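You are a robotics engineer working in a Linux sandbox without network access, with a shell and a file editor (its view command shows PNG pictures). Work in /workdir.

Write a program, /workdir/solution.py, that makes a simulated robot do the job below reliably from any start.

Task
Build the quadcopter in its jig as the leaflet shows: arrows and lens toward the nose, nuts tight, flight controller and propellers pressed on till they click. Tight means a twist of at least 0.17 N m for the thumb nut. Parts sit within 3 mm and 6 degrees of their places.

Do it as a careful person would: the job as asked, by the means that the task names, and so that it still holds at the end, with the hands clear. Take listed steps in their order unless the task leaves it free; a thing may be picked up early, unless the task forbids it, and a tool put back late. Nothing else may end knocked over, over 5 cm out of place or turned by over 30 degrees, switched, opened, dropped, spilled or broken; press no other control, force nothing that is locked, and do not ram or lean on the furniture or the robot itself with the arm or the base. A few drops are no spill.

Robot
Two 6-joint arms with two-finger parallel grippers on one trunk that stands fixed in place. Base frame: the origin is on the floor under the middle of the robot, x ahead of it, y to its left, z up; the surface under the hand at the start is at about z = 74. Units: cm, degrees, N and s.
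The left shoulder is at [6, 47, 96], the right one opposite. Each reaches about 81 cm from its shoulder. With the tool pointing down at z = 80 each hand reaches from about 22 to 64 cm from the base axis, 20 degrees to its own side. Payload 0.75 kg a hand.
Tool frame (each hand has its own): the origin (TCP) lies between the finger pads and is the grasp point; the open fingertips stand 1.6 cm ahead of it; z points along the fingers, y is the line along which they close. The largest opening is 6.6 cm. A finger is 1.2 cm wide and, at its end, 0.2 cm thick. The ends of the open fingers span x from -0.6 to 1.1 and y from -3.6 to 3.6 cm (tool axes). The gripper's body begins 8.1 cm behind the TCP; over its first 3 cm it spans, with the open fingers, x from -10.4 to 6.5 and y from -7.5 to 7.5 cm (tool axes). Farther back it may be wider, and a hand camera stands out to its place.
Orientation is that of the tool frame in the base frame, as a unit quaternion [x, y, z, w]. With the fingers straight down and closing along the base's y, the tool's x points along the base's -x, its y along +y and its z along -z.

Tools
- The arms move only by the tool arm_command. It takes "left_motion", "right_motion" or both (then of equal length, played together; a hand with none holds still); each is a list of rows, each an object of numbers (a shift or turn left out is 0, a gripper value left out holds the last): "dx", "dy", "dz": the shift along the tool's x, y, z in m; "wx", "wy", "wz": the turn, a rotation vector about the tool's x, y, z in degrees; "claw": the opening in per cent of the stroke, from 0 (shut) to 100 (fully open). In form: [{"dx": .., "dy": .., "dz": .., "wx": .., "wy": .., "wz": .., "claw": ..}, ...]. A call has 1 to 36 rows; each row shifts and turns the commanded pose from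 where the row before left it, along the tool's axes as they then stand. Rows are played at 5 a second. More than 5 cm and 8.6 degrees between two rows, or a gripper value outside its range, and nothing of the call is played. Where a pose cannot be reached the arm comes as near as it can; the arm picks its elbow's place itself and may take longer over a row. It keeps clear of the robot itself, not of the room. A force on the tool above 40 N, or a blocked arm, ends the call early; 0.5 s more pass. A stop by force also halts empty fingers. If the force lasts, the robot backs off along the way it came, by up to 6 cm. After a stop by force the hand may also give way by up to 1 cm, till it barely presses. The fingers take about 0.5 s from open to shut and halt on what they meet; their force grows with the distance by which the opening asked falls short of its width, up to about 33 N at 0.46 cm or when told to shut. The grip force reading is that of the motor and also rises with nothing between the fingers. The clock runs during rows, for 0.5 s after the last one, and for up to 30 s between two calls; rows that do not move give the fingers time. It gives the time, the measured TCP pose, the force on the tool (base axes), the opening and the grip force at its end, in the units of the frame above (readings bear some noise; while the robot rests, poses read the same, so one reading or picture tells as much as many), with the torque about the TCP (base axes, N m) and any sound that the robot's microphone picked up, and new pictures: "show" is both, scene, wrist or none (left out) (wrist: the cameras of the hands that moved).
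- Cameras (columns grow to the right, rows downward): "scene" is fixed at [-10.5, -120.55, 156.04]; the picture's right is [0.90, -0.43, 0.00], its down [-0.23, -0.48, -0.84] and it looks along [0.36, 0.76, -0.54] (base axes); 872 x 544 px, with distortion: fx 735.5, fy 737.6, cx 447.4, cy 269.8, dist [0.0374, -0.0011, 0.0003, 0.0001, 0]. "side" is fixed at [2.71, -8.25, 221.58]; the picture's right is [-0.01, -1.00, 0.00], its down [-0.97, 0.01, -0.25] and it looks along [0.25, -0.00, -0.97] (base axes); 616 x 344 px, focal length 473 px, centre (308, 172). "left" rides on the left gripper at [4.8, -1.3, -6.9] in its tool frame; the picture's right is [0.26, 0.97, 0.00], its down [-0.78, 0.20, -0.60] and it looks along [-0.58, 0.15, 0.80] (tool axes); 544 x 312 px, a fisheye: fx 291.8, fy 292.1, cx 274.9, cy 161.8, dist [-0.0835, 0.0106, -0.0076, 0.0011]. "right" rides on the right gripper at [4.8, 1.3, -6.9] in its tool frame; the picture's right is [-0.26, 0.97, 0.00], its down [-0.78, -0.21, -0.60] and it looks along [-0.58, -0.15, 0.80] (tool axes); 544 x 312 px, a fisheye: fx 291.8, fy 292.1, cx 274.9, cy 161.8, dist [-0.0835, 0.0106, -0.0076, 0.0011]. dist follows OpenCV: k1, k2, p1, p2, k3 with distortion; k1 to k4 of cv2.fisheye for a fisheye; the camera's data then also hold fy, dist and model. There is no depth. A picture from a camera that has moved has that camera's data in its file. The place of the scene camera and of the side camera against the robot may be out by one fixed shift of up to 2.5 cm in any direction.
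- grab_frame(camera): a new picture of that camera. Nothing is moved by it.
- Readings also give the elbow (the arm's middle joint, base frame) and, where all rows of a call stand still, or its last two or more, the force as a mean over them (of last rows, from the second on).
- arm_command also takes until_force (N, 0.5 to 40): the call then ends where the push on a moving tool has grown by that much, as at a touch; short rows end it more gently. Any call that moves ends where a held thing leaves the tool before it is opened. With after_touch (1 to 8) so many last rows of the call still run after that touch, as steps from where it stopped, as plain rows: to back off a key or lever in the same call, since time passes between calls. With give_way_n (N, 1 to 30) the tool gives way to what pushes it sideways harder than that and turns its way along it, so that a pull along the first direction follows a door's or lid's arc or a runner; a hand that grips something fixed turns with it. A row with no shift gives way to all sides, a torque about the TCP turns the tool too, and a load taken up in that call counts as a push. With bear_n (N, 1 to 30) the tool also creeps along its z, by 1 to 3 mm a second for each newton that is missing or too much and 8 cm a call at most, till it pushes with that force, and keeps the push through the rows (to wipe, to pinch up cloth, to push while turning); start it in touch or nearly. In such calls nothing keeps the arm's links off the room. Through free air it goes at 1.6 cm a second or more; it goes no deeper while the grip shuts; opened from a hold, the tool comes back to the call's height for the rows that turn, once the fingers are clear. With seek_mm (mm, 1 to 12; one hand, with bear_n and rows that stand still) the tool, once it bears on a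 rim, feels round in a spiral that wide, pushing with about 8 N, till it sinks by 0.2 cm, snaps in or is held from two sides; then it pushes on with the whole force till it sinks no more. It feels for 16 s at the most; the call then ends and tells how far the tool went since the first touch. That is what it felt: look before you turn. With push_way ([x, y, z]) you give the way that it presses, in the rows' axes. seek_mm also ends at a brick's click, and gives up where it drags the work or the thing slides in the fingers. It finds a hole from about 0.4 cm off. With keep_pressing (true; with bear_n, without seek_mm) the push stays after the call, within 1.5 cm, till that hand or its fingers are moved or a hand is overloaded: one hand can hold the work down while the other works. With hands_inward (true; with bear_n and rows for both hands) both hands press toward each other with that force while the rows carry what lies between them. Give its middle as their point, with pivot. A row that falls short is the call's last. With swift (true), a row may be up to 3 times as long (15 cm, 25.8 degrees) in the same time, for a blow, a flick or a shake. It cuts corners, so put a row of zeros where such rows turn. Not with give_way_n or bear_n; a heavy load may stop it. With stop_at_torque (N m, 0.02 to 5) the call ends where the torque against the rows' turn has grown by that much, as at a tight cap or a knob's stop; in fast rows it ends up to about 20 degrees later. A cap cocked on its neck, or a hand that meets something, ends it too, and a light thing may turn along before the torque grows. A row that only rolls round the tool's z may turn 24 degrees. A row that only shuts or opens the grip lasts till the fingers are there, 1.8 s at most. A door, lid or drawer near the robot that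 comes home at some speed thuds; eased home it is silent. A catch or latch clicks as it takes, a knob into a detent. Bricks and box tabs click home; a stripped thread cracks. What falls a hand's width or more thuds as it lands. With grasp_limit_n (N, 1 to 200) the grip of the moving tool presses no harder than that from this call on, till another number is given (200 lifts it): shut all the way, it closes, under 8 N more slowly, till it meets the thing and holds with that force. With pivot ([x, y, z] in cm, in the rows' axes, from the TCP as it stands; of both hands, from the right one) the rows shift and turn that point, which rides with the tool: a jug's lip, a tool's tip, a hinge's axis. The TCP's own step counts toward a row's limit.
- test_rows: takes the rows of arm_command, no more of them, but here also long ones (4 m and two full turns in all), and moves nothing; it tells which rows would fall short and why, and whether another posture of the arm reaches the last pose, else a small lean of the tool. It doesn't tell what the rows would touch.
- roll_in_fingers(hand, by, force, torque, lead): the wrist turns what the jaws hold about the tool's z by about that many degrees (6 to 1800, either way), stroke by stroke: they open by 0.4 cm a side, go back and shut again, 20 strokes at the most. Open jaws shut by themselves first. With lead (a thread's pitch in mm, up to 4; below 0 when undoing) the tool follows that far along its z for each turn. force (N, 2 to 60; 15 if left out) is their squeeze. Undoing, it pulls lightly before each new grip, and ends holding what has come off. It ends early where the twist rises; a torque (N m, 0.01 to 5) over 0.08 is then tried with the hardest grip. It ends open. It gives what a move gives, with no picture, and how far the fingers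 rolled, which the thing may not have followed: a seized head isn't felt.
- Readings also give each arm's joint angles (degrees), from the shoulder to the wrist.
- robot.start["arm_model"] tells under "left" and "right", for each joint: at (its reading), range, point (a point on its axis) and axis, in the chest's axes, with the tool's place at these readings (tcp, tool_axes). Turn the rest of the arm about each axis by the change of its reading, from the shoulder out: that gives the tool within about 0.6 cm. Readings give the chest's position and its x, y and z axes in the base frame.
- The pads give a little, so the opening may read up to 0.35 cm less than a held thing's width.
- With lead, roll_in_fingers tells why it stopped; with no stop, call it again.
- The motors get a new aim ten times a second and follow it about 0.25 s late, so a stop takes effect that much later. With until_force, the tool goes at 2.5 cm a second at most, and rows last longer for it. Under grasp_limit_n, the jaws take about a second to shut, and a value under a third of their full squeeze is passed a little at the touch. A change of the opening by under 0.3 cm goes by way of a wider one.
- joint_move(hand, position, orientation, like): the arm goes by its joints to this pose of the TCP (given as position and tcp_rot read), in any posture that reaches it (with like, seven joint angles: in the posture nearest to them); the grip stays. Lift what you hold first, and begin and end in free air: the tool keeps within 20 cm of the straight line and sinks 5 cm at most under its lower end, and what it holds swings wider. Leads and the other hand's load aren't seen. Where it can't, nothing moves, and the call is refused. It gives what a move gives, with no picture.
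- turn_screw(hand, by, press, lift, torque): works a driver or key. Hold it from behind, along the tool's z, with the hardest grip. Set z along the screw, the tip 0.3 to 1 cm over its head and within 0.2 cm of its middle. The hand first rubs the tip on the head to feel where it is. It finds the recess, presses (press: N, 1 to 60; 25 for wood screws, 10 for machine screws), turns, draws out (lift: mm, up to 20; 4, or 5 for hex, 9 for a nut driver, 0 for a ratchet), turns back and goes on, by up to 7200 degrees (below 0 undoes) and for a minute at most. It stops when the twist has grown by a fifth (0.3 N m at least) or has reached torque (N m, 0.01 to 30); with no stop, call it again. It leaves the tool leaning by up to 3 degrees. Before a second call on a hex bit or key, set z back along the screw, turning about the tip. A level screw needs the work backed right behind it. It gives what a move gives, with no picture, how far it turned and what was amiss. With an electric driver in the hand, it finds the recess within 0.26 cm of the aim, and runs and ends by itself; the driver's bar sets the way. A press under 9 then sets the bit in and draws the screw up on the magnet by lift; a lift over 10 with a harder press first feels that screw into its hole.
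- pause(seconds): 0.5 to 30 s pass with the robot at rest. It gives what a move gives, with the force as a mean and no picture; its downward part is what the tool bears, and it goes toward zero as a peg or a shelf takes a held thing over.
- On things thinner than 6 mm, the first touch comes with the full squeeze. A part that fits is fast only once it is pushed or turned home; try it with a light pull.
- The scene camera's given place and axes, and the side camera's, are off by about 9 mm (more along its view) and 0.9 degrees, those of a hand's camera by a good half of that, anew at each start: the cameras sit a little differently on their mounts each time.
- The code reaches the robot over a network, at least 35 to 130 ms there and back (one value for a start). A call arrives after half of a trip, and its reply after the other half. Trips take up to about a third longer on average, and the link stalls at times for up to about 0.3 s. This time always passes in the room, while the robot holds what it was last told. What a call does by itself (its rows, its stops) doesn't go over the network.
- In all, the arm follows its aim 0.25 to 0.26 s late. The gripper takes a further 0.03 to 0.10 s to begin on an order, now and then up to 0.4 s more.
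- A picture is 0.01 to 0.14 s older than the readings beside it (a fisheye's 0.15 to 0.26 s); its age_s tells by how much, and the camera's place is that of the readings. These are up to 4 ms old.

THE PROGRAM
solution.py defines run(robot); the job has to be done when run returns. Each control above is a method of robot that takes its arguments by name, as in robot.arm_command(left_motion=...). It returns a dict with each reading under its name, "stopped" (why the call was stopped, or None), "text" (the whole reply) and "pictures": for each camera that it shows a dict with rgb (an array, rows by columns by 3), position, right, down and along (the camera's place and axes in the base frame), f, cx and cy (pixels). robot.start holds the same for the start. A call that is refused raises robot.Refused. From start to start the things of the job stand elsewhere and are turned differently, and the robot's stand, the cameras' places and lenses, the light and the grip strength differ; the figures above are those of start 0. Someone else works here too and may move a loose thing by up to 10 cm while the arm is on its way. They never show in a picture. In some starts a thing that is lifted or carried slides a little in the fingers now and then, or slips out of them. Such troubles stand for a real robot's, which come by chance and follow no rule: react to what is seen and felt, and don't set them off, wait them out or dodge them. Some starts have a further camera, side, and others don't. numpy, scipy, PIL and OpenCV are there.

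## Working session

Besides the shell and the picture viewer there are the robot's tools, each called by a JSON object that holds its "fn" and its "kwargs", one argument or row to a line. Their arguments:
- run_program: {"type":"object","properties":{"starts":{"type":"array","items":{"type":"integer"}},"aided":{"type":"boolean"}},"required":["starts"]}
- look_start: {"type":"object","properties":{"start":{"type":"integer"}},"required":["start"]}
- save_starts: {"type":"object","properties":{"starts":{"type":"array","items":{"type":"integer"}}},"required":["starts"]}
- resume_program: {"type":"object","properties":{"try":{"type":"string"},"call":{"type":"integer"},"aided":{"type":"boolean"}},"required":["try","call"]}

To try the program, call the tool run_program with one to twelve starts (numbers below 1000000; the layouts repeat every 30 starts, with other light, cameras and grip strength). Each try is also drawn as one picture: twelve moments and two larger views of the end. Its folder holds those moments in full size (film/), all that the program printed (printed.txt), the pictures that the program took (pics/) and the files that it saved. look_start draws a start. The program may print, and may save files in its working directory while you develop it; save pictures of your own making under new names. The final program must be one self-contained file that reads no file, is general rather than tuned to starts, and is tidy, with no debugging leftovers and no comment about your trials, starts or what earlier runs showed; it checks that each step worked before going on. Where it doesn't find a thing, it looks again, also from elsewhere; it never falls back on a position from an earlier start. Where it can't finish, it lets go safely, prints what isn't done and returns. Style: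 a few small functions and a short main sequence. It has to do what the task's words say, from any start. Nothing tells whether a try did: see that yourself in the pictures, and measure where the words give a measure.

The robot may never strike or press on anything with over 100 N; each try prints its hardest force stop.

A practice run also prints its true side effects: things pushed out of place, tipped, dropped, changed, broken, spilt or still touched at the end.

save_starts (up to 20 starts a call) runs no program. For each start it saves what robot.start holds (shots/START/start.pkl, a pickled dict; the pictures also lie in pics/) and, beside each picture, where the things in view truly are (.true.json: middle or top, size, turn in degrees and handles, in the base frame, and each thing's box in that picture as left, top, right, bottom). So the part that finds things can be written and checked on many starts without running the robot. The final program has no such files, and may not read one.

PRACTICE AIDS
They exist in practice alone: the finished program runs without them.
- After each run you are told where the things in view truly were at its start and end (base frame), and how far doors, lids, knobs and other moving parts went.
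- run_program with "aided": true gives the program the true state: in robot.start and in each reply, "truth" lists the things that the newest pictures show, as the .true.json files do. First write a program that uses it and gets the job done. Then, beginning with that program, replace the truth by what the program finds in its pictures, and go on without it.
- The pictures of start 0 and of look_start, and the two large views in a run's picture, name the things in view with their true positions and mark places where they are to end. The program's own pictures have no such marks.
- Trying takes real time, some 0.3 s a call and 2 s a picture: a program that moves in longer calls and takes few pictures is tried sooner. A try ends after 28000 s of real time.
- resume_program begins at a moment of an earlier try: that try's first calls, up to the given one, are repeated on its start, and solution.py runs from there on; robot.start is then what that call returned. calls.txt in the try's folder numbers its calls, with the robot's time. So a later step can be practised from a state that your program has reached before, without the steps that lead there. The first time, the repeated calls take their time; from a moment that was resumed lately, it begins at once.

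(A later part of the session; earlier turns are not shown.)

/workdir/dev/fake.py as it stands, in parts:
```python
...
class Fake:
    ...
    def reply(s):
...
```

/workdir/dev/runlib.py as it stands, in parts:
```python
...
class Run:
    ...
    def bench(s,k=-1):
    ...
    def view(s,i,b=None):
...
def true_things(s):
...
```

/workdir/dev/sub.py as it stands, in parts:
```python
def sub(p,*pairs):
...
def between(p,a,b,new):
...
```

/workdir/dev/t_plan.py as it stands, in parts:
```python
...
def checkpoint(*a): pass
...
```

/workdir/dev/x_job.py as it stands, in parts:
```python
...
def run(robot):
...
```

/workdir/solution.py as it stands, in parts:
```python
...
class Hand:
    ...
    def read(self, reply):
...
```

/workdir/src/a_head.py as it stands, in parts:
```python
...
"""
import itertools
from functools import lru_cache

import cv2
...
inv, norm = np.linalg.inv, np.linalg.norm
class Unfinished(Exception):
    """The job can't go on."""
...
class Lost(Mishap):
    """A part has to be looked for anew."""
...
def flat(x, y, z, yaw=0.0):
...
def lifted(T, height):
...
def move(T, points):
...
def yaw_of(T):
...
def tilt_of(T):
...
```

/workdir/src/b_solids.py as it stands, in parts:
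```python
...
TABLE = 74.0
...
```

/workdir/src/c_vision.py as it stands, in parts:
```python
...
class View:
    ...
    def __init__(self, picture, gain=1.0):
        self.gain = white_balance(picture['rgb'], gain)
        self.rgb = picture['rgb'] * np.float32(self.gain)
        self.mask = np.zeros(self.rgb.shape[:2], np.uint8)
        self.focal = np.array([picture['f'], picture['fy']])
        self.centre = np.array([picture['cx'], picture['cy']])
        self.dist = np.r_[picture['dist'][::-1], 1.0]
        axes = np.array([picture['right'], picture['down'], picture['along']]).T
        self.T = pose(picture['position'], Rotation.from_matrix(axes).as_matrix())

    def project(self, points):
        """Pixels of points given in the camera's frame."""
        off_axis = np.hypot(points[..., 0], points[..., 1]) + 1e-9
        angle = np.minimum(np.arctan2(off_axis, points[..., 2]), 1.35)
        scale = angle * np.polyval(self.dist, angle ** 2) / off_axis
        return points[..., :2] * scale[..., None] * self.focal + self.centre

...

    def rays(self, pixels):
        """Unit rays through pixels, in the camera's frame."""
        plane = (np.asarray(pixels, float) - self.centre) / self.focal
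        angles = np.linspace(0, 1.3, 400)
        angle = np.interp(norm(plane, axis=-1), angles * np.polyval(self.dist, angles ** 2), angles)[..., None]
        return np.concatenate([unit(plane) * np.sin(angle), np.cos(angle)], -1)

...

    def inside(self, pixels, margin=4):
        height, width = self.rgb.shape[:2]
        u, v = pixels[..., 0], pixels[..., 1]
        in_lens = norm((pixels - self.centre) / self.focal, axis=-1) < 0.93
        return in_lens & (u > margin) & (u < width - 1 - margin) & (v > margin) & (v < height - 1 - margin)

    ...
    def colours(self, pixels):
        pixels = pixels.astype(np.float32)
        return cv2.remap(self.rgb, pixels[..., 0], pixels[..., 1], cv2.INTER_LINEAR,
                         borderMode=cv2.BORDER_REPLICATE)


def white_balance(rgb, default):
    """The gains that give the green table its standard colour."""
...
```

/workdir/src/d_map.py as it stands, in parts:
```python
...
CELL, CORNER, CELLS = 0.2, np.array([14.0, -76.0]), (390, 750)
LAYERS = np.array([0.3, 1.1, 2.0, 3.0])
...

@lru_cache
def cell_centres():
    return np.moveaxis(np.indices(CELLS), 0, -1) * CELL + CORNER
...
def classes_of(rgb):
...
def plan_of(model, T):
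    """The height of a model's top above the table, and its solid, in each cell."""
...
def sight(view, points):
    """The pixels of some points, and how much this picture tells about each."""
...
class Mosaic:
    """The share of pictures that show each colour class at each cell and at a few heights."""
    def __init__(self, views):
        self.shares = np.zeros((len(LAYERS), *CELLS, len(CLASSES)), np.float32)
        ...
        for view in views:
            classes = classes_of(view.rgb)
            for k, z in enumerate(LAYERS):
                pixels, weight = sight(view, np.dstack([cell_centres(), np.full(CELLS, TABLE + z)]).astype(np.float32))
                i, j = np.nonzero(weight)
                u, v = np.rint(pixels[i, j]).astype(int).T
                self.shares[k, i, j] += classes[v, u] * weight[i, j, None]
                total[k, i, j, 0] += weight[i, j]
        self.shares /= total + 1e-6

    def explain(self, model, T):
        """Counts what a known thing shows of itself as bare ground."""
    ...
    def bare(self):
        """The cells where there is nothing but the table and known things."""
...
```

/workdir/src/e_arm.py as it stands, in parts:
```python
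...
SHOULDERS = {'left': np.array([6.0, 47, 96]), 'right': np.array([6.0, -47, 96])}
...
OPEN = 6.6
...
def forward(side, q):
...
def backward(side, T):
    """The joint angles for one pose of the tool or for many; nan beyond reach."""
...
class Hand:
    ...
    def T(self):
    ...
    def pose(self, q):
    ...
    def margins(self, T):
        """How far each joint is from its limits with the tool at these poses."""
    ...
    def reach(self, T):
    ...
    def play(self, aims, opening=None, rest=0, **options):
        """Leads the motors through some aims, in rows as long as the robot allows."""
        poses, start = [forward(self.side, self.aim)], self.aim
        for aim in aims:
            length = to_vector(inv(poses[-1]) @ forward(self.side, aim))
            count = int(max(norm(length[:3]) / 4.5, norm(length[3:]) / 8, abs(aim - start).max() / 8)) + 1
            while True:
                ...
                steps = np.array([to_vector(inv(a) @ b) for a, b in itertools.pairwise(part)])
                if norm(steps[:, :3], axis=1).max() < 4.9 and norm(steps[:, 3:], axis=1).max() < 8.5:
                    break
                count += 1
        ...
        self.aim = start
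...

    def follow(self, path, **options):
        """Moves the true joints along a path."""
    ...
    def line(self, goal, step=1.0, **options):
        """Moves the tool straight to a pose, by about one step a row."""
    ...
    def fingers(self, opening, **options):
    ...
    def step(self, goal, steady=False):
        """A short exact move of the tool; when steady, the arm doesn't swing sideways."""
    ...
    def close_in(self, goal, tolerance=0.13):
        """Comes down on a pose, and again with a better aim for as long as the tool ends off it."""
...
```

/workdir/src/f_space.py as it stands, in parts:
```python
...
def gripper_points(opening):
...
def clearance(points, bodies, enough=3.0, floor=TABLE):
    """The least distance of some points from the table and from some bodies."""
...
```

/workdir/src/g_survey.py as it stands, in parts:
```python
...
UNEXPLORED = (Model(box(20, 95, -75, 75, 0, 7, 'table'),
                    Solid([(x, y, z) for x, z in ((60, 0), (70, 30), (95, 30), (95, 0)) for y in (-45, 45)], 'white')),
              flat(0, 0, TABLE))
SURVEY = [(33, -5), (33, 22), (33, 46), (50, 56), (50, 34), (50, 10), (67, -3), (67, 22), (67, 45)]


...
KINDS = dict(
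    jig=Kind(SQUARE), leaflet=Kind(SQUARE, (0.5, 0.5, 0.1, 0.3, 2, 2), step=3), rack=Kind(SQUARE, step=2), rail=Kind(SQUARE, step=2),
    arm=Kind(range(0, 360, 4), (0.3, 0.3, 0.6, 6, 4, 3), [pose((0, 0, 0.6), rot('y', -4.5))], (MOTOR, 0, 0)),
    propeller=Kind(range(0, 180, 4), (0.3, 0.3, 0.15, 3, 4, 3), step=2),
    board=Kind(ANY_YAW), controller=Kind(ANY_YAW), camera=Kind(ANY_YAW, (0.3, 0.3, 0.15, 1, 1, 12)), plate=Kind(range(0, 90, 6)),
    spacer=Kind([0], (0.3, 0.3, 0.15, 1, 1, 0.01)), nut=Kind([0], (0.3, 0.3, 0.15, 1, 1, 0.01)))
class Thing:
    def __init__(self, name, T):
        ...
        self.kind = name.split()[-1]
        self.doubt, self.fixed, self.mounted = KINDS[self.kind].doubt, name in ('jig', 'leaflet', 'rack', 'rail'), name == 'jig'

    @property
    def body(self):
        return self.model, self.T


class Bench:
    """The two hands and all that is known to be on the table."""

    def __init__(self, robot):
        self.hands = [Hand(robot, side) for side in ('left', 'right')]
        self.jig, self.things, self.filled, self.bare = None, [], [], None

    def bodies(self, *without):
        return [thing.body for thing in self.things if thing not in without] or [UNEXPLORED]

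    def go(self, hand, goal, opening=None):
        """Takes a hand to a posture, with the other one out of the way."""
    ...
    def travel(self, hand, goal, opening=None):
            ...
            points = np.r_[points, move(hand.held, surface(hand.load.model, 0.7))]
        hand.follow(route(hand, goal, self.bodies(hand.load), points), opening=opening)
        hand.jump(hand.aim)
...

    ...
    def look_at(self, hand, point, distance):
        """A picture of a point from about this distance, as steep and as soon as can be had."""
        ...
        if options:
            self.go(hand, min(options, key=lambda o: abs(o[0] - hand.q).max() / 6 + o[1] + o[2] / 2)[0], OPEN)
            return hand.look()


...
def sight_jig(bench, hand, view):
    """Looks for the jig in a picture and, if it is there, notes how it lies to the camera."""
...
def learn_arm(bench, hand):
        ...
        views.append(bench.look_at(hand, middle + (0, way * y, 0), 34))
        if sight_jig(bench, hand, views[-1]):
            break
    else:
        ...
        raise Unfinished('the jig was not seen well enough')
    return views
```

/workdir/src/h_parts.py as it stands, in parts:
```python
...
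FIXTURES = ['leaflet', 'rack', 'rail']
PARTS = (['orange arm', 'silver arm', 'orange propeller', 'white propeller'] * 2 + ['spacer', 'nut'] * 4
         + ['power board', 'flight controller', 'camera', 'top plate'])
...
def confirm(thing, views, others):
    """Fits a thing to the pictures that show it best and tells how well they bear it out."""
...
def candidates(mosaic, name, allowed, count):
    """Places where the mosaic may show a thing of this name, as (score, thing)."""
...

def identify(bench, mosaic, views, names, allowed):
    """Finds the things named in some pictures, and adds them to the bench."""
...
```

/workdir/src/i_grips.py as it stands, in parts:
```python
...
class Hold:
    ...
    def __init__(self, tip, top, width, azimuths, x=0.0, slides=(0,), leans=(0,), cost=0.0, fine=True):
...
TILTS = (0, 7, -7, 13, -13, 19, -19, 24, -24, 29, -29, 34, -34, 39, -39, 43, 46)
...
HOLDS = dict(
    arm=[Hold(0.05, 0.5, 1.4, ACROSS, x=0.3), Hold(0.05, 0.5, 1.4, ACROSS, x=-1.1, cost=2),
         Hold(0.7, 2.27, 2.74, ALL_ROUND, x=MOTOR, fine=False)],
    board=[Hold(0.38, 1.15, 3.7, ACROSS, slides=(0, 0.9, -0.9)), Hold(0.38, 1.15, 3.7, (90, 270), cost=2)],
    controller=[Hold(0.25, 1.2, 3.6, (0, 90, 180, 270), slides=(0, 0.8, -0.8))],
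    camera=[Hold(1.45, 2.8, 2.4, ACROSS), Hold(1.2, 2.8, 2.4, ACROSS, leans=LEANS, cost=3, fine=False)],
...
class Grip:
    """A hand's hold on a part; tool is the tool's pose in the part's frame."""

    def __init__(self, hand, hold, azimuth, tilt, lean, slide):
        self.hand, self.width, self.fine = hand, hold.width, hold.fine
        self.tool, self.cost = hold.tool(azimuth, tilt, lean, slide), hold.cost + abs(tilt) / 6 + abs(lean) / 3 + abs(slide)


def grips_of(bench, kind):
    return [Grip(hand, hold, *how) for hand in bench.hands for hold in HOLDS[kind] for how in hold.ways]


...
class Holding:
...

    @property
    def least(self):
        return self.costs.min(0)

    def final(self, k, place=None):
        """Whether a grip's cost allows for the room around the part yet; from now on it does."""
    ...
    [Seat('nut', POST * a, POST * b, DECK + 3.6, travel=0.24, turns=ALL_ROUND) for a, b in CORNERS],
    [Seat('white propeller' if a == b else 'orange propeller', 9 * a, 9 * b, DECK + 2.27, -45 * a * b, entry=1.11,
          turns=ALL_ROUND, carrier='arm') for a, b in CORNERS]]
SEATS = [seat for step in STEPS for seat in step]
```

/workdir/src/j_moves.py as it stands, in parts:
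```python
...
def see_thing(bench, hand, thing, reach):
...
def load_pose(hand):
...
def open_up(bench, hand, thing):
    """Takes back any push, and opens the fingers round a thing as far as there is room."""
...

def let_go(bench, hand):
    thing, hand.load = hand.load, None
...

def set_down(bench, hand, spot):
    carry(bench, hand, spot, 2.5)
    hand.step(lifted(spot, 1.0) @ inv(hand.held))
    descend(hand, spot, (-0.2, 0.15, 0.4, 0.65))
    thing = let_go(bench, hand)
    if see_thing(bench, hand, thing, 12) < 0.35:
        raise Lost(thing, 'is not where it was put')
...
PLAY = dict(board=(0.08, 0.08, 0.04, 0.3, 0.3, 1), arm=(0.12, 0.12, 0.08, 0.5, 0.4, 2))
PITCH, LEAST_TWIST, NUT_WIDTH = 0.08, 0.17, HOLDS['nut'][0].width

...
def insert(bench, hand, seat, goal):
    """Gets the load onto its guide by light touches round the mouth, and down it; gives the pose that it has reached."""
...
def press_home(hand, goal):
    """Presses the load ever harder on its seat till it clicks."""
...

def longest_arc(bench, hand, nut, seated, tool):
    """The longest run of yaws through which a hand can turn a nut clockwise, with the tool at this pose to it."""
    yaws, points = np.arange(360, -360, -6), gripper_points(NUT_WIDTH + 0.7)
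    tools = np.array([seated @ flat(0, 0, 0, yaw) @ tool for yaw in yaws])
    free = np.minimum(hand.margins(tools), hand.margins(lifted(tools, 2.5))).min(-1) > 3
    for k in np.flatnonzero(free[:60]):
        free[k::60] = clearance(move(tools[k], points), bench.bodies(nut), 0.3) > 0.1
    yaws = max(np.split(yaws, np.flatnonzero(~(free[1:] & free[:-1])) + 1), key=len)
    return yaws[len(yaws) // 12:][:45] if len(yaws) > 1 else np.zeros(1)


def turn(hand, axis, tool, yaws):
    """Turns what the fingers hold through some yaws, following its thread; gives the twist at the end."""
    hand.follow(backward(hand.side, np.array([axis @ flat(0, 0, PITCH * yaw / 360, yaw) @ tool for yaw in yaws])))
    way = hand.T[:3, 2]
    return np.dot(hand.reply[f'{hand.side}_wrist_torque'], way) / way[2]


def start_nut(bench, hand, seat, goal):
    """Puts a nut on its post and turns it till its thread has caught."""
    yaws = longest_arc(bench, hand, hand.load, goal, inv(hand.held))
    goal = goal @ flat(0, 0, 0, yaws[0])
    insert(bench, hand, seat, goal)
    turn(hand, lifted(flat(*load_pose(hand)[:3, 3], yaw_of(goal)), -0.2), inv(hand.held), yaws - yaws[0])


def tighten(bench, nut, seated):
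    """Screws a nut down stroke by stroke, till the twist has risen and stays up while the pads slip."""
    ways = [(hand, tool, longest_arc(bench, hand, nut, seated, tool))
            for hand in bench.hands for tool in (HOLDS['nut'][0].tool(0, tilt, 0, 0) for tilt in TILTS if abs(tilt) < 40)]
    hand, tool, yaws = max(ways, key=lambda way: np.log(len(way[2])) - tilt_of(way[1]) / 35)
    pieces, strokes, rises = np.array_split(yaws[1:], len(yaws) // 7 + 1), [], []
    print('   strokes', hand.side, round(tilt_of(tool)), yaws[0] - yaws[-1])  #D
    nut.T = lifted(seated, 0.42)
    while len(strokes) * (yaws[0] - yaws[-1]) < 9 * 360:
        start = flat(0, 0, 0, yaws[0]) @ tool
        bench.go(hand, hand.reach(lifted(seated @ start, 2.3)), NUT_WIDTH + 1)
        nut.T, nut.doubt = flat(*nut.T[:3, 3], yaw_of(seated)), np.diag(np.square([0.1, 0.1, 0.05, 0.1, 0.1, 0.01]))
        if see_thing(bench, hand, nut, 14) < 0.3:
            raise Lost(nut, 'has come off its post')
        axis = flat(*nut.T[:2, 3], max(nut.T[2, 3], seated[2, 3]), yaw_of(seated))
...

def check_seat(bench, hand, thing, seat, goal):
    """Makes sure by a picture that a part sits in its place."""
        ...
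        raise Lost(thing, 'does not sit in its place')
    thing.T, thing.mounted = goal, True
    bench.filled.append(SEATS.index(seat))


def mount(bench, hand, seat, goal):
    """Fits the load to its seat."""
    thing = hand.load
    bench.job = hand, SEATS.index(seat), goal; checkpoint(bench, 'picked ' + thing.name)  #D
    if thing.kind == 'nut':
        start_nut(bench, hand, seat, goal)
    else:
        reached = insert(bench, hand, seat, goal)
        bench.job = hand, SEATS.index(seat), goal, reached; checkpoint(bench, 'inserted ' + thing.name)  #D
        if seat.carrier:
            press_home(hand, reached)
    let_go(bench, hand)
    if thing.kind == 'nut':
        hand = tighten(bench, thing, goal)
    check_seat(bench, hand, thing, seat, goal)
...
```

View /workdir/runs/025_start0/film.png

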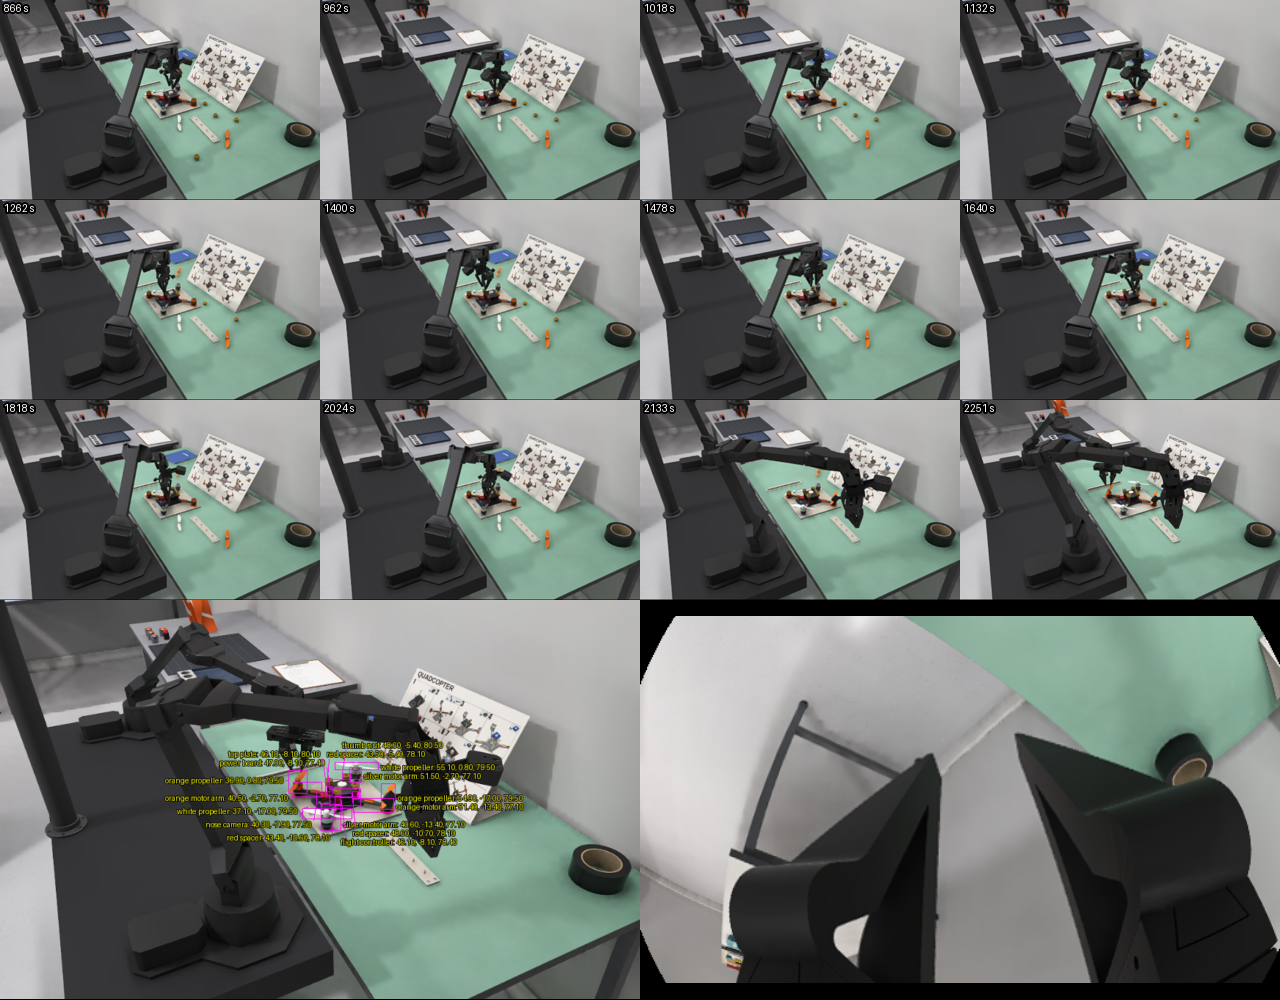

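```bash
cd /workdir; ls runs/025_start0; head -5 runs/025_start0/calls.txt; tail -3 runs/025_start0/calls.txt; ls -la --time-style=full-iso runs/025_start0 runs/024_start0 | head -30; python3 dev/calls.py 025 1058 1070;  python3 dev/calls.py 025 1478 1492
```

```text
calls.txt
film
film.png
log.pkl
pics
printed.txt
solution.py
1 2.3 s arm_command
2 3.0 s joint_move
3 5.0 s arm_command
4 5.8 s joint_move
5 6.6 s arm_command
1663 2249.1 s arm_command
1664 2250.5 s arm_command
1665 2251.2 s arm_command
runs/024_start0:
total 3364
drwxr-xr-x  4 agent agent    4096 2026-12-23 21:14:18.011698862 +0000 .
drwxr-xr-x 34 agent agent    4096 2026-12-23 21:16:15.607704484 +0000 ..
-rw-r--r--  1 agent agent   22011 1970-01-01 00:00:00.000000000 +0000 calls.txt
drwxr-xr-x  2 agent agent    4096 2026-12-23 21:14:17.975698860 +0000 film
-rw-r--r--  1 agent agent 1121825 1970-01-01 00:00:00.000000000 +0000 film.png
-rw-r--r--  1 agent agent 2161328 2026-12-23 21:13:25.395696346 +0000 log.pkl
drwxr-xr-x  2 agent agent    4096 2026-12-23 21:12:56.675082625 +0000 pics
-rw-r--r--  1 agent agent    5007 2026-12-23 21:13:25.387696346 +0000 printed.txt
-rw-r--r--  1 agent agent  108666 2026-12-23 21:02:07.731128154 +0000 solution.py

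runs/025_start0:
total 9308
drwxr-xr-x  4 agent agent    4096 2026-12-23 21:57:01.335821405 +0000 .
drwxr-xr-x 34 agent agent    4096 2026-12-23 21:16:15.607704484 +0000 ..
-rw-r--r--  1 agent agent   40487 1970-01-01 00:00:00.000000000 +0000 calls.txt
drwxr-xr-x  2 agent agent    4096 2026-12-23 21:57:01.263821401 +0000 film
-rw-r--r--  1 agent agent 1214178 1970-01-01 00:00:00.000000000 +0000 film.png
-rw-r--r--  1 agent agent 8111318 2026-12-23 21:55:57.795818367 +0000 log.pkl
drwxr-xr-x  2 agent agent   12288 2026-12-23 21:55:57.571262884 +0000 pics
-rw-r--r--  1 agent agent   17462 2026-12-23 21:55:57.763818366 +0000 printed.txt
-rw-r--r--  1 agent agent  108691 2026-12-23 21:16:15.613005405 +0000 solution.py
1058 arm_c r 36 1400.4 [43.04, -5.56, 83.86] aim-pos [0.17 0.2  0.7 ] q6 -134.8 F [0.8, -0.4, 3.0] M [-0.03, 0.03, -0.04] w 3.16  
1059 joint r 0 1401.2 [42.92, -5.71, 83.63] aim-pos [0.29 0.35 0.93] q6 -135.0 F [-4.7, -7.2, 0.2] M [0.05, -0.03, -0.01] w 3.16  
1060 arm_c r 1 1402.0 [42.92, -5.72, 83.63] aim-pos [0.29 0.36 0.93] q6 -135.0 F [-5.1, -5.1, 0.6] M [0.0, -0.04, -0.09] w 3.16  
1061 joint r 0 1402.8 [43.28, -5.76, 82.77] aim-pos [ 0.3  -0.02  0.54] q6 -135.3 F [0.8, 1.2, 2.2] M [-0.06, 0.01, -0.01] w 3.16  
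1062 joint r 0 1403.6 [43.3, -5.76, 81.88] aim-pos [0.12 0.14 0.53] q6 -135.3 F [0.4, 1.2, 2.2] M [-0.08, 0.0, -0.01] w 3.16  
1063 arm_c r 2 1404.8 [43.3, -5.75, 81.86] aim-pos [0.12 0.13 0.55] q6 -135.2 F [-1.8, -0.7, 4.6] M [0.07, -0.11, 0.07] w 2.07  
1064 arm_c r 7 1406.8 [43.35, -5.65, 81.86] aim-pos [0.14 0.59 0.82] q6 -93.6 F [-7.2, -9.0, 2.0] M [-0.13, 0.05, 0.19] w 2.07  
1065 arm_c r 7 1408.7 [43.43, -5.44, 81.83] aim-pos [0.18 0.53 0.85] q6 -51.6 F [-2.9, -3.5, 4.9] M [-0.12, -0.06, 0.13] w 2.06  
1066 arm_c r 6 1410.5 [43.62, -5.37, 81.82] aim-pos [0.56 0.08 0.85] q6 -16.0 F [-2.4, -1.6, 2.2] M [0.02, 0.06, 0.36] w 2.07  
1067 arm_c r 6 1412.4 [43.82, -5.49, 81.82] aim-pos [0.56 0.17 2.17] q6 20.0 F [6.9, 7.6, -2.0] M [0.02, -0.01, 0.24] w 2.07  
1068 arm_c r 6 1414.2 [43.8, -5.74, 81.84] aim-pos [0.62 0.25 2.13] q6 56.1 F [9.3, 10.2, -2.4] M [-0.15, 0.0, 0.2] w 2.07  
1069 joint r 0 1414.9 [43.8, -5.75, 81.84] aim-pos [0.41 0.45 1.65] q6 56.2 F [2.9, 3.5, -0.6] M [-0.19, 0.03, -0.03] w 2.07  
1070 arm_c r 2 1416.3 [43.84, -5.7, 81.84] aim-pos [0.37 0.4  1.65] q6 56.2 F [3.3, 4.0, 0.4] M [-0.1, 0.02, -0.02] w 3.18  
1478 arm_c r 36 2037.7 [43.29, -10.9, 84.18] aim-pos [-0.11  0.33  0.33] q6 -139.4 F [1.2, 0.4, 2.2] M [0.01, 0.05, 0.02] w 3.16  
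1479 joint r 0 2038.4 [43.27, -10.91, 84.02] aim-pos [-0.09  0.34  0.49] q6 -139.4 F [0.4, -0.4, 2.4] M [0.0, 0.08, 0.02] w 3.16  
1480 arm_c r 1 2039.2 [43.22, -10.92, 83.9] aim-pos [-0.04  0.35  0.61] q6 -139.4 F [-1.5, -1.5, 2.1] M [-0.01, -0.12, 0.05] w 3.16  
1481 joint r 0 2040.0 [43.29, -10.85, 82.83] aim-pos [ 0.26 -0.09  0.44] q6 -139.0 F [1.6, 2.1, 2.6] M [-0.06, 0.01, 0.06] w 3.16  
1482 joint r 0 2040.8 [43.34, -10.84, 81.91] aim-pos [ 0.22 -0.1   0.46] q6 -139.0 F [0.5, 1.3, 2.1] M [-0.07, 0.02, 0.07] w 3.16  
1483 arm_c r 2 2042.0 [43.33, -10.91, 81.8] aim-pos [ 0.23 -0.03  0.57] q6 -139.0 F [4.6, 5.6, 5.9] M [-0.21, -0.01, 0.07] w 2.04  
1484 arm_c r 7 2044.0 [43.29, -10.83, 81.77] aim-pos [0.26 0.61 0.84] q6 -96.9 F [-2.3, -3.7, 0.9] M [0.11, 0.07, 0.11] w 2.04  
1485 arm_c r 7 2046.0 [43.38, -10.8, 81.76] aim-pos [0.64 0.38 0.85] q6 -55.6 F [-8.2, -7.2, 2.5] M [0.13, -0.1, 0.26] w 2.04  
1486 arm_c r 6 2047.8 [43.5, -10.61, 81.74] aim-pos [0.69 0.17 0.86] q6 -19.4 F [-1.8, -2.7, 5.1] M [-0.07, 0.04, 0.15] w 2.07  
1487 arm_c r 6 2049.5 [43.76, -10.67, 81.79] aim-pos [0.6  0.15 1.95] q6 16.2 F [6.9, 6.5, -1.2] M [-0.12, 0.07, 0.17] w 2.06  
1488 arm_c r 6 2051.3 [43.79, -10.93, 81.78] aim-pos [0.61 0.23 1.95] q6 51.6 F [6.2, 5.7, -2.9] M [-0.02, 0.0, 0.32] w 2.04  
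1489 arm_c r 6 2053.1 [43.97, -11.41, 81.79] aim-pos [0.35 0.56 1.92] q6 87.7 F [5.9, 3.8, -2.1] M [0.09, -0.03, 0.34] w 2.06  
1490 arm_c r 6 2054.9 [43.71, -12.26, 81.77] aim-pos [0.12 1.68 1.92] q6 123.6 F [0.9, -4.6, 2.4] M [0.17, -0.12, 0.27] w 1.79  
1491 joint r 0 2055.7 [43.7, -12.28, 81.78] aim-pos [0.45 0.42 1.39] q6 123.7 F [-2.8, -1.6, -1.6] M [0.06, -0.29, 0.04] w 1.79  
1492 arm_c r 2 2056.8 [43.63, -12.35, 81.78] aim-pos [0.52 0.49 1.39] q6 123.7 F [-3.4, -3.4, -1.4] M [0.02, -0.09, 0.0] w 2.87  
```

```bash
cd /workdir; for d in runs/009_*; do echo $d $(stat -c '%y' $d/solution.py | cut -c12-19) $(ls -tr --time-style=full-iso -l $d/pics | sed -n '2p;$p' | awk '{print $7}' | cut -c1-8) $(stat -c '%y' $d/log.pkl | cut -c12-19) $(tail -1 $d/calls.txt); done; ls -l --time-style=full-iso runs/025_start0/pics | sed -n '2,12p'; free -m; nproc; cat /sys/fs/cgroup/memory.max /sys/fs/cgroup/cpu.max 2>/dev/null; /usr/bin/env bash -c 'time python3 -c "
import sys,resource; sys.argv=[\"x\",\"0\"]; exec(open(\"dev/t_find.py\").read()); print(resource.getrusage(0).ru_maxrss/1e3)"'
```

```text
runs/009_start0 18:13:11 00:00:00 00:00:00 18:16:40 121 196.1 s arm_command
runs/009_start10 18:13:04 00:00:00 00:00:00 18:16:38 123 207.0 s arm_command
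runs/009_start17 18:14:02 00:00:00 00:00:00 18:17:24 120 207.0 s arm_command
runs/009_start2 18:13:10 00:00:00 00:00:00 18:16:29 122 188.5 s arm_command
runs/009_start22 18:14:06 00:00:00 00:00:00 18:17:13 118 191.4 s arm_command
runs/009_start25 18:14:02 00:00:00 00:00:00 18:17:13 118 198.4 s arm_command
runs/009_start5 18:14:00 00:00:00 00:00:00 18:17:20 120 213.4 s arm_command
runs/009_start8 18:13:07 00:00:00 00:00:00 18:16:46 119 209.9 s arm_command
-rw-r--r-- 1 agent agent    276 1970-01-01 00:00:00.000000000 +0000 1001_right.json
-rw-r--r-- 1 agent agent 204697 1970-01-01 00:00:00.000000000 +0000 1001_right.png
-rw-r--r-- 1 agent agent    274 1970-01-01 00:00:00.000000000 +0000 1015_right.json
-rw-r--r-- 1 agent agent 204071 1970-01-01 00:00:00.000000000 +0000 1015_right.png
-rw-r--r-- 1 agent agent    275 1970-01-01 00:00:00.000000000 +0000 1031_right.json
-rw-r--r-- 1 agent agent 205009 1970-01-01 00:00:00.000000000 +0000 1031_right.png
-rw-r--r-- 1 agent agent    275 1970-01-01 00:00:00.000000000 +0000 1047_right.json
-rw-r--r-- 1 agent agent 202641 1970-01-01 00:00:00.000000000 +0000 1047_right.png
-rw-r--r-- 1 agent agent    275 1970-01-01 00:00:00.000000000 +0000 1064_right.json
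-rw-r--r-- 1 agent agent 203127 1970-01-01 00:00:00.000000000 +0000 1064_right.png
-rw-r--r-- 1 agent agent    276 1970-01-01 00:00:00.000000000 +0000 1080_right.json
               total        used        free      shared  buff/cache   available
Mem:            3984         349        3593          13         262        3634
Swap:              0           0           0
2
0 23 15.507666826248169
  REJ silver arm [0.15] [49.  27.7 76.1] err [ 0.36 -0.06  0.26] -179.4 tilt [-1.2 -3.5]
  missing set()
320.288
real	0m17.830s
user	0m21.944s
sys	0m0.187s
```

```bash
cd /workdir; python3 - <<'E'
import sys; sys.path.insert(0,'dev')
from runlib import *
P=np.array([p for s in range(30) for n,p,y in true_things(s)])
print(P.min(0),P.max(0)); d=np.minimum(norm(P[:,:2]-(6,47),axis=1),norm(P[:,:2]-(6,-47),axis=1)); print(np.sort(d)[-10:],np.sort(d)[:5])
im=np.full((400,760,3),255,np.uint8)
for p in P: cv2.circle(im,(int(380-p[1]*5),int(420-p[0]*5)),2,(0,0,0),-1)
for x in range(20,81,10): cv2.line(im,(0,420-x*5),(760,420-x*5),(200,200,255),1)
for y in range(-70,71,10): cv2.line(im,(380-y*5,0),(380-y*5,400),(200,200,255),1)
b=cv2.imread('/tmp/bare0.png'); cv2.imwrite('/tmp/a.png',np.vstack([im[:,:750],b]))
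E
```

```text
[ 24.9 -60.9  74.6] [76.1 56.1 76.3]
[70.692 70.913 71.307 71.666 71.697 71.726 71.788 72.309 72.437 73.226] [21.144 21.445 22.734 24.21  24.214]
```

View /tmp/a.png

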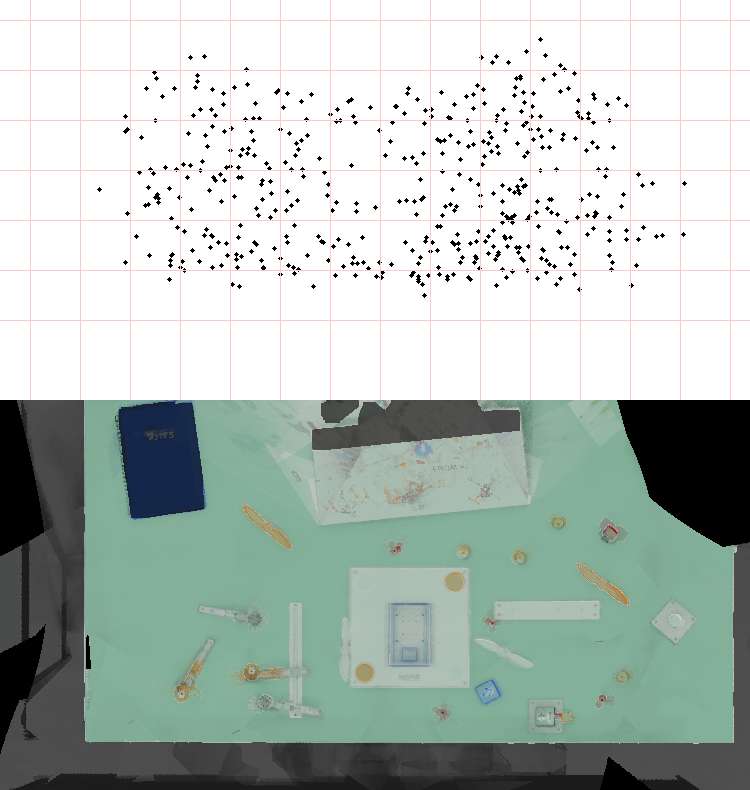

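```bash
cd /workdir; cp -r src /tmp/src_025; python3 - <<'E'
import sys; sys.path.insert(0,'dev')
from sub import *
# memory
sub('src/c_vision.py',"""        self.gain = white_balance(picture['rgb'], gain)
        self.rgb = picture['rgb'] * np.float32(self.gain)
        self.mask = np.zeros(self.rgb.shape[:2], np.uint8)
""","""        self.picture, self.gain = picture['rgb'], white_balance(picture['rgb'], gain)
        self.mask = np.zeros(self.picture.shape[:2], np.uint8)
""","""    def project(self, points):""","""    @property
    def rgb(self):
        return self.picture * np.float32(self.gain)

    def project(self, points):""","height, width = self.rgb.shape[:2]","height, width = self.mask.shape",
"""        return cv2.remap(self.rgb, pixels[..., 0], pixels[..., 1], cv2.INTER_LINEAR,
                         borderMode=cv2.BORDER_REPLICATE)
""","""        seen = cv2.remap(np.float32(self.picture), pixels[..., 0], pixels[..., 1], cv2.INTER_LINEAR, borderMode=cv2.BORDER_REPLICATE)
        return seen * np.float32(self.gain)
""")
between('src/c_vision.py',"    def rays(self, pixels):","    def inside(","")
sub('src/d_map.py',"""            classes = classes_of(view.rgb)
            for k, z in enumerate(LAYERS):
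                pixels, weight = sight(view, np.dstack([cell_centres(), np.full(CELLS, TABLE + z)]).astype(np.float32))
                i, j = np.nonzero(weight)
                u, v = np.rint(pixels[i, j]).astype(int).T
                self.shares[k, i, j] += classes[v, u] * weight[i, j, None]
                total[k, i, j, 0] += weight[i, j]
""","""            classes = classes_of(view.rgb)
            coarse = sight(view, on_table(cell_centres()[::10, ::10]))[1] > 0
            shown = cv2.resize(cv2.dilate(coarse.astype(np.uint8), np.ones((5, 5))), CELLS[::-1], interpolation=cv2.INTER_NEAREST)
            for (k, z), cells in itertools.product(enumerate(LAYERS), np.array_split(np.argwhere(shown), 6)):
                pixels, weight = sight(view, on_table(cells * CELL + CORNER, z))
                (i, j), (u, v), weight = cells[weight > 0].T, np.rint(pixels[weight > 0]).astype(int).T, weight[weight > 0, None]
                self.shares[k, i, j] += classes[v, u] * weight
                total[k, i, j] += weight
""","""@lru_cache
def class_table""","""def on_table(places, height=0.0):
    return np.insert(places, 2, TABLE + height, -1)


@lru_cache
def class_table""")
# swift rows
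sub('src/e_arm.py','''        poses, start = [forward(self.side, self.aim)], self.aim
''','''        poses, start, turn = [forward(self.side, self.aim)], self.aim, 20 if options.get('swift') else 8
''',"norm(length[3:]) / 8, abs(aim - start).max() / 8)) + 1","norm(length[3:]) / turn, (abs(aim - start) / (8, 8, 8, 8, 8, turn)).max())) + 1",
"norm(steps[:, 3:], axis=1).max() < 8.5:","norm(steps[:, 3:], axis=1).max() < turn + 0.5:")
sub('src/g_survey.py',"self.bodies(hand.load), points), opening=opening)","self.bodies(hand.load), points), opening=opening, swift=not hand.load)",
"SURVEY = [(33, -5), (33, 22), (33, 46), (50, 56), (50, 34), (50, 10), (67, -3), (67, 22), (67, 45)]\n","",
"        self.jig, self.things, self.filled, self.bare = None, [], [], None\n","        self.jig, self.things, self.filled, self.bare = None, [], [], np.zeros(CELLS, bool)\n        self.random, self.setbacks = np.random.default_rng(0), 0\n",
"""            self.go(hand, min(options, key=lambda o: abs(o[0] - hand.q).max() / 6 + o[1] + o[2] / 2)[0], OPEN)
""","""            costs = [abs(q - hand.q).max() / 8 + far + lean / 2 + 20 * (abs(q - hand.q).max() < 10) for q, far, lean in options]
            self.go(hand, options[np.argmin(costs + self.random.uniform(0, 5, len(costs)))][0], OPEN)
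""","        if sight_jig(bench, hand, views[-1]):\n            break","        if views[-1] and sight_jig(bench, hand, views[-1]):\n            break",
"    return views\n","    return [view for view in views if view]\n",
"[thing.body for thing in self.things if thing not in without] or [UNEXPLORED]","[thing.body for thing in self.things if thing not in without] or [UNEXPLORED]",
"        self.doubt, self.fixed, self.mounted = KINDS[self.kind].doubt, name in ('jig', 'leaflet', 'rack', 'rail'), name == 'jig'\n",
"        self.doubt, self.fixed, self.mounted = KINDS[self.kind].doubt, name in ('jig', 'leaflet', 'rack', 'rail'), name == 'jig'\n")
between('src/h_parts.py',"def identify(",None,'''def identify(bench, mosaic, views, names, allowed, guesses=()):
    """Finds the things named in some pictures, by the mosaic or among some guesses, and adds them to the bench."""
    names, taken, found = list(names), np.zeros(CELLS, bool), []
    options = [item for name in dict.fromkeys(names)
               for item in candidates(mosaic, name, allowed & (mosaic.ground < 1.5), 2 * names.count(name) + 1)]
    options += [(0.7, thing) for thing in guesses]
    ranked = [(score * confirm(thing, views, bench.bodies()) ** 2, thing) for score, thing in options]
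    for merit, thing in sorted(ranked, key=lambda item: -item[0]):
        area = plan_of(*thing.body)[1] >= 0
        known = any(other.name == thing.name and norm(other.middle - thing.middle) < 1.2 for other in bench.things)
        covered = (taken | (mosaic.ground > 1.5) & (thing not in guesses))[area]
        thing.merit = merit,  #D
        if merit > 0.12 and thing.name in names and not known and covered.sum() < 0.3 * len(covered):
            taken |= area
            names.remove(thing.name)
            found.append(thing)
        elif merit > 0.05 and thing.name in names:  #D
            print('    rejected', thing.name, round(merit, 2), thing.middle.round(1))  #D
    print('   found', [(t.name, round(float(t.merit[0]), 2), t.middle.round(1).tolist()) for t in found], 'missing', names)  #D
    for thing in found:
        mosaic.explain(*thing.body)
    bench.things += found


def missing(bench, names):
    return list((Counter(names) - Counter(thing.name for thing in bench.things)).elements())


def scan(bench, area, views, enough):
    """Adds pictures to some views till each place of an area has been seen well enough."""
    places = on_table(cell_centres()[::15, ::15][area[::15, ::15]])
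    lack = np.full(len(places), float(enough)) - sum(sight(view, places)[1] for view in views)
    for hand in sorted(bench.hands, key=lambda hand: hand.parked):
        while len(todo := places[(lack > 0) & (places[:, 1] * np.sign(SHOULDERS[hand.side][1]) > -4)]):
            crowds = norm(todo[:, None] - todo, axis=2) < 12
            point = todo[crowds[(crowds.sum(1) - 0.4 * norm(todo - hand.T[:3, 3], axis=1)).argmax()]].mean(0)
            lack -= 0.4 * enough * (norm(places - point, axis=1) < max(8, norm(todo - point, axis=1).min() + 3))
            if view := bench.look_at(hand, point, 28):
                views.append(view)
                lack -= sight(view, places)[1]


def find(bench, views, area, guesses=()):
    """Looks in some pictures of an area for all that is missing."""
    mosaic = Mosaic(views)
    for thing in bench.things:
        mosaic.explain(*thing.body)
    if fixtures := missing(bench, FIXTURES):
        identify(bench, mosaic, views, fixtures, area)
    identify(bench, mosaic, views, missing(bench, PARTS), area, guesses)
    bench.bare[area] = mosaic.bare()[area]


def survey(bench, views):
    """Scans all that the hands can reach and finds the loose parts anew; scans again if some are missing."""
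    places = cell_centres()
    beyond = np.minimum(*(norm(places - shoulder[:2], axis=2) for shoulder in SHOULDERS.values())) - 75
    beyond = np.max([beyond, 25 - places[..., 0], abs(places[..., 1]) - 64], axis=0)
    for _ in range(2):
        fresh = views if len(views) and not bench.things else []
        scan(bench, beyond < 0, fresh, 0.9)
        views = fresh if fresh is views else views + fresh
        bench.things = [thing for thing in bench.things if thing.fixed or thing.mounted] or [bench.jig]
        find(bench, views, beyond < 6)
        if not missing(bench, PARTS):
            break
''')
sub('src/a_head.py',"import itertools\n","import itertools\nfrom collections import Counter\n")
sub('src/g_survey.py',"""        return self.model, self.T

""","""        return self.model, self.T

    @property
    def middle(self):
        return move(self.T, (self.model.low + self.model.high) / 2)

""")
between('src/h_parts.py',"def survey(",None,'''def survey(bench, views=()):
    """Scans all that the hands can reach and finds the loose parts anew; scans again if some are missing."""
    places = cell_centres()
    beyond = np.minimum(*(norm(places - shoulder[:2], axis=2) for shoulder in SHOULDERS.values())) - 75
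    beyond, views = np.max([beyond, 25 - places[..., 0], abs(places[..., 1]) - 64], axis=0), list(views)
    for enough in (0.9, 2.2):
        scan(bench, beyond < 0, views, enough)
        bench.things = [thing for thing in bench.things if thing.fixed or thing.mounted] or [bench.jig]
        find(bench, views, beyond < 6)
        if not missing(bench, PARTS):
            break
''')
sub('src/i_grips.py',"""    return [Grip(hand, hold, *how) for hand in bench.hands for hold in HOLDS[kind] for how in hold.ways]
""","""    \"\"\"All grips on a kind of part. After a setback chance has a say in their cost, so that another one is tried.\"\"\"
    return [Grip(hand, hold, hold.tool(azimuth, tilt, lean, slide),
                 hold.cost + abs(tilt) / 6 + abs(lean) / 3 + abs(slide) + bench.random.uniform(0, 3 * bench.setbacks))
            for hand in bench.hands for hold in HOLDS[kind] for azimuth, tilt, lean, slide in hold.ways]
""","""    def __init__(self, hand, hold, azimuth, tilt, lean, slide):
        self.hand, self.width, self.fine = hand, hold.width, hold.fine
        self.tool, self.cost = hold.tool(azimuth, tilt, lean, slide), hold.cost + abs(tilt) / 6 + abs(lean) / 3 + abs(slide)
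""","""    def __init__(self, hand, tool, width, cost=0.0, fine=False):
        self.hand, self.tool, self.width, self.cost, self.fine = hand, tool, width, cost, fine
""")
sub('src/i_grips.py',"""    return [Grip(hand, hold, hold.tool(azimuth, tilt, lean, slide),
                 hold.cost + abs(tilt) / 6 + abs(lean) / 3 + abs(slide) + bench.random.uniform(0, 3 * bench.setbacks))
""","""    return [Grip(hand, hold.tool(azimuth, tilt, lean, slide), hold.width,
                 hold.cost + abs(tilt) / 6 + abs(lean) / 3 + abs(slide) + bench.random.uniform(0, 3 * bench.setbacks), hold.fine)
""","DECK + 2.27, -45 * a * b, entry=1.11,","DECK + 2.48, -45 * a * b, entry=1.05, travel=0.95,")
between('src/j_moves.py','def longest_arc(','def check_seat','''def longest_arc(bench, hand, nut, seated, tool):
    """The longest run of yaws through which a hand can turn a nut clockwise, with the tool at this pose to it."""
    yaws, points = np.arange(360, -360, -5), gripper_points(NUT_WIDTH + 0.7)
    tools = np.array([seated @ flat(0, 0, 0, yaw) @ tool for yaw in yaws])
    free = np.minimum(hand.margins(tools), hand.margins(lifted(tools, 2.5))).min(-1) > 3
    for k in np.flatnonzero(free[:72]):
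        free[k::72] = clearance(move(tools[k], points), bench.bodies(nut), 0.3) > 0.1
    yaws = max(np.split(yaws, np.flatnonzero(~(free[1:] & free[:-1])) + 1), key=len)
    return yaws[len(yaws) // 16::3][:19] if len(yaws) > 1 else np.zeros(1)


def turn(hand, axis, tool, yaws):
    """Turns what the fingers hold through some yaws, following its thread; gives the twist at the end."""
    hand.follow(backward(hand.side, np.array([axis @ flat(0, 0, PITCH * yaw / 360, yaw) @ tool for yaw in yaws])), swift=True)
    way = hand.T[:3, 2]
    return np.dot(hand.reply[f'{hand.side}_wrist_torque'], way) / way[2]


def start_nut(bench, hand, seat, goal):
    """Puts a nut on its post and turns it till its thread has caught."""
    yaws = longest_arc(bench, hand, hand.load, goal, inv(hand.held))
    goal = goal @ flat(0, 0, 0, yaws[0])
    insert(bench, hand, seat, goal)
    nut, axis = hand.load, lifted(flat(*load_pose(hand)[:3, 3], yaw_of(goal)), -0.2)
    nut.T, hand.load = lifted(goal, THREAD), None
    turn(hand, axis, inv(hand.held), yaws - yaws[0])
    let_go(bench, hand, nut)


def take_nut(bench, hand, nut, seated, tool):
    """Grips a nut on its post with the tool at this pose to its seat; gives the nut's pose."""
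    bench.go(hand, hand.reach(lifted(seated @ tool, 2.3)), NUT_WIDTH + 1)
    nut.T, nut.doubt = flat(*nut.T[:3, 3], yaw_of(seated)), np.diag(np.square([0.1, 0.1, 0.05, 0.1, 0.1, 0.01]))
    if see_thing(bench, hand, nut, 14) < 0.3:
        raise Lost(nut, 'has come off its post')
    axis = flat(*nut.T[:2, 3], max(nut.T[2, 3], seated[2, 3]), yaw_of(seated))
    hand.close_in(axis @ tool, 0.2)
    hand.fingers(0)
    return axis


def tighten(bench, nut, seated):
    """Screws a nut down stroke by stroke, till the twist has twice been high enough above that of its free run."""
    ways = [(hand, tool, longest_arc(bench, hand, nut, seated, tool))
            for hand in bench.hands for tool in (HOLDS['nut'][0].tool(0, tilt, 0, 0) for tilt in TILTS if abs(tilt) < 40)]
    hand, tool, yaws = max(ways, key=lambda way: np.log(len(way[2])) - tilt_of(way[1]) / 35)
    if len(yaws) < 3:
        raise Unfinished('a nut is out of reach')
    twists, stroke = [FREE_TWIST] * 4, yaws[0] - yaws[-1]
    print('   strokes', hand.side, round(tilt_of(tool)), stroke)  #D
    for _ in range(9 * 360 // stroke):
        axis, slips = take_nut(bench, hand, nut, seated, flat(0, 0, 0, yaws[0]) @ tool), 0
        n = len(twists)  #D
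        for piece in np.array_split(yaws[1:], (len(yaws) + 1) // 3):
            twists.append(turn(hand, lifted(axis, -0.1 - PITCH * yaws[0] / 360), tool, piece))
            rises = twists - np.minimum(np.median(twists), FREE_TWIST + 0.04)
            tight, slips = (rises > LEAST_TWIST + 0.01).sum() > 1, slips + (slips > 0 or rises[-1] > 0.12)
            if tight or slips > 2 or hand.opening < NUT_WIDTH - 0.3:
                break
        print('    stroke z %.2f' % (nut.T[2, 3] - seated[2, 3]), np.round(twists[n:], 2), hand.opening)  #D
        open_up(bench, hand, nut)
        hand.step(lifted(hand.T, 1.8))
        if tight:
            return hand
        nut.T = lifted(nut.T, max(-PITCH * stroke / 360, seated[2, 3] - nut.T[2, 3]))
    raise Lost(nut, 'does not come tight')


''')
sub('src/j_moves.py',"PITCH, LEAST_TWIST, NUT_WIDTH = 0.08, 0.17, HOLDS['nut'][0].width","PITCH, THREAD, NUT_WIDTH = 0.07, 0.42, HOLDS['nut'][0].width\nFREE_TWIST, LEAST_TWIST = 0.08, 0.17")
between('src/j_moves.py',"def let_go(","def set_down",'''def let_go(bench, hand, thing):
    if hand.load:
        thing.T, hand.load = load_pose(hand), None
    thing.doubt = KINDS[thing.kind].doubt
    open_up(bench, hand, thing)
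    hand.line(lifted(hand.T, 3.5))


''')
sub('src/j_moves.py',"""def set_down(bench, hand, spot):
""","""def set_down(bench, hand, spot):
    thing = hand.load
""","    thing = let_go(bench, hand)\n","    let_go(bench, hand, thing)\n")
between('src/j_moves.py',"def mount(",None,'''def mount(bench, hand, seat, goal):
    """Fits the load to its seat."""
    thing = hand.load
    checkpoint(bench, 'picked ' + thing.name)  #D
    if thing.kind == 'nut':
        start_nut(bench, hand, seat, goal)
        hand = tighten(bench, thing, goal)
    else:
        reached = insert(bench, hand, seat, goal)
        if seat.carrier:
            press_home(hand, reached)
        let_go(bench, hand, thing)
    check_seat(bench, hand, thing, seat, goal)
''')
sub('src/j_moves.py',"""    thing.T, thing.mounted = goal, True
    bench.filled.append(SEATS.index(seat))
""","""    thing.T, thing.mounted, bench.setbacks = goal, True, 0
    bench.filled.append(SEATS.index(seat))
    checkpoint(bench, 'mounted ' + thing.name)  #D
""")
E
grep -n "rays\|on_level" src/*.py | head
```

```text
src/c_vision.py:67:def cast(eye, rays, bodies):
src/c_vision.py:68:    """What rays from the eye meet first: distance, body, solid and the colour to expect."""
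src/c_vision.py:70:        depth = np.where(rays[:, 2] < 0, (TABLE - eye[2]) / rays[:, 2], 1e6) + 3.0
src/c_vision.py:71:    owner = np.full((len(rays), 2), -1)
src/c_vision.py:72:    colour = np.tile(np.array(COLOURS['table'], np.float32), (len(rays), 1))
src/c_vision.py:74:        origin, ways = move(inv(T), eye), rays @ T[:3, :3]
src/c_vision.py:102:        rays = unit(np.concatenate([points + aside, points - aside]) - eye)
src/c_vision.py:103:        depth, met, colour = (a.reshape(2, len(points), *a.shape[1:]) for a in cast(eye, rays, [*bodies, *others]))
src/c_vision.py:121:        rays = unit(ends - view.T[:3, 3])
src/c_vision.py:122:        lengths = np.r_[0, np.cumsum(norm(rays[:, 0] - rays[:, 1], axis=1) * view.focal[0])]
```

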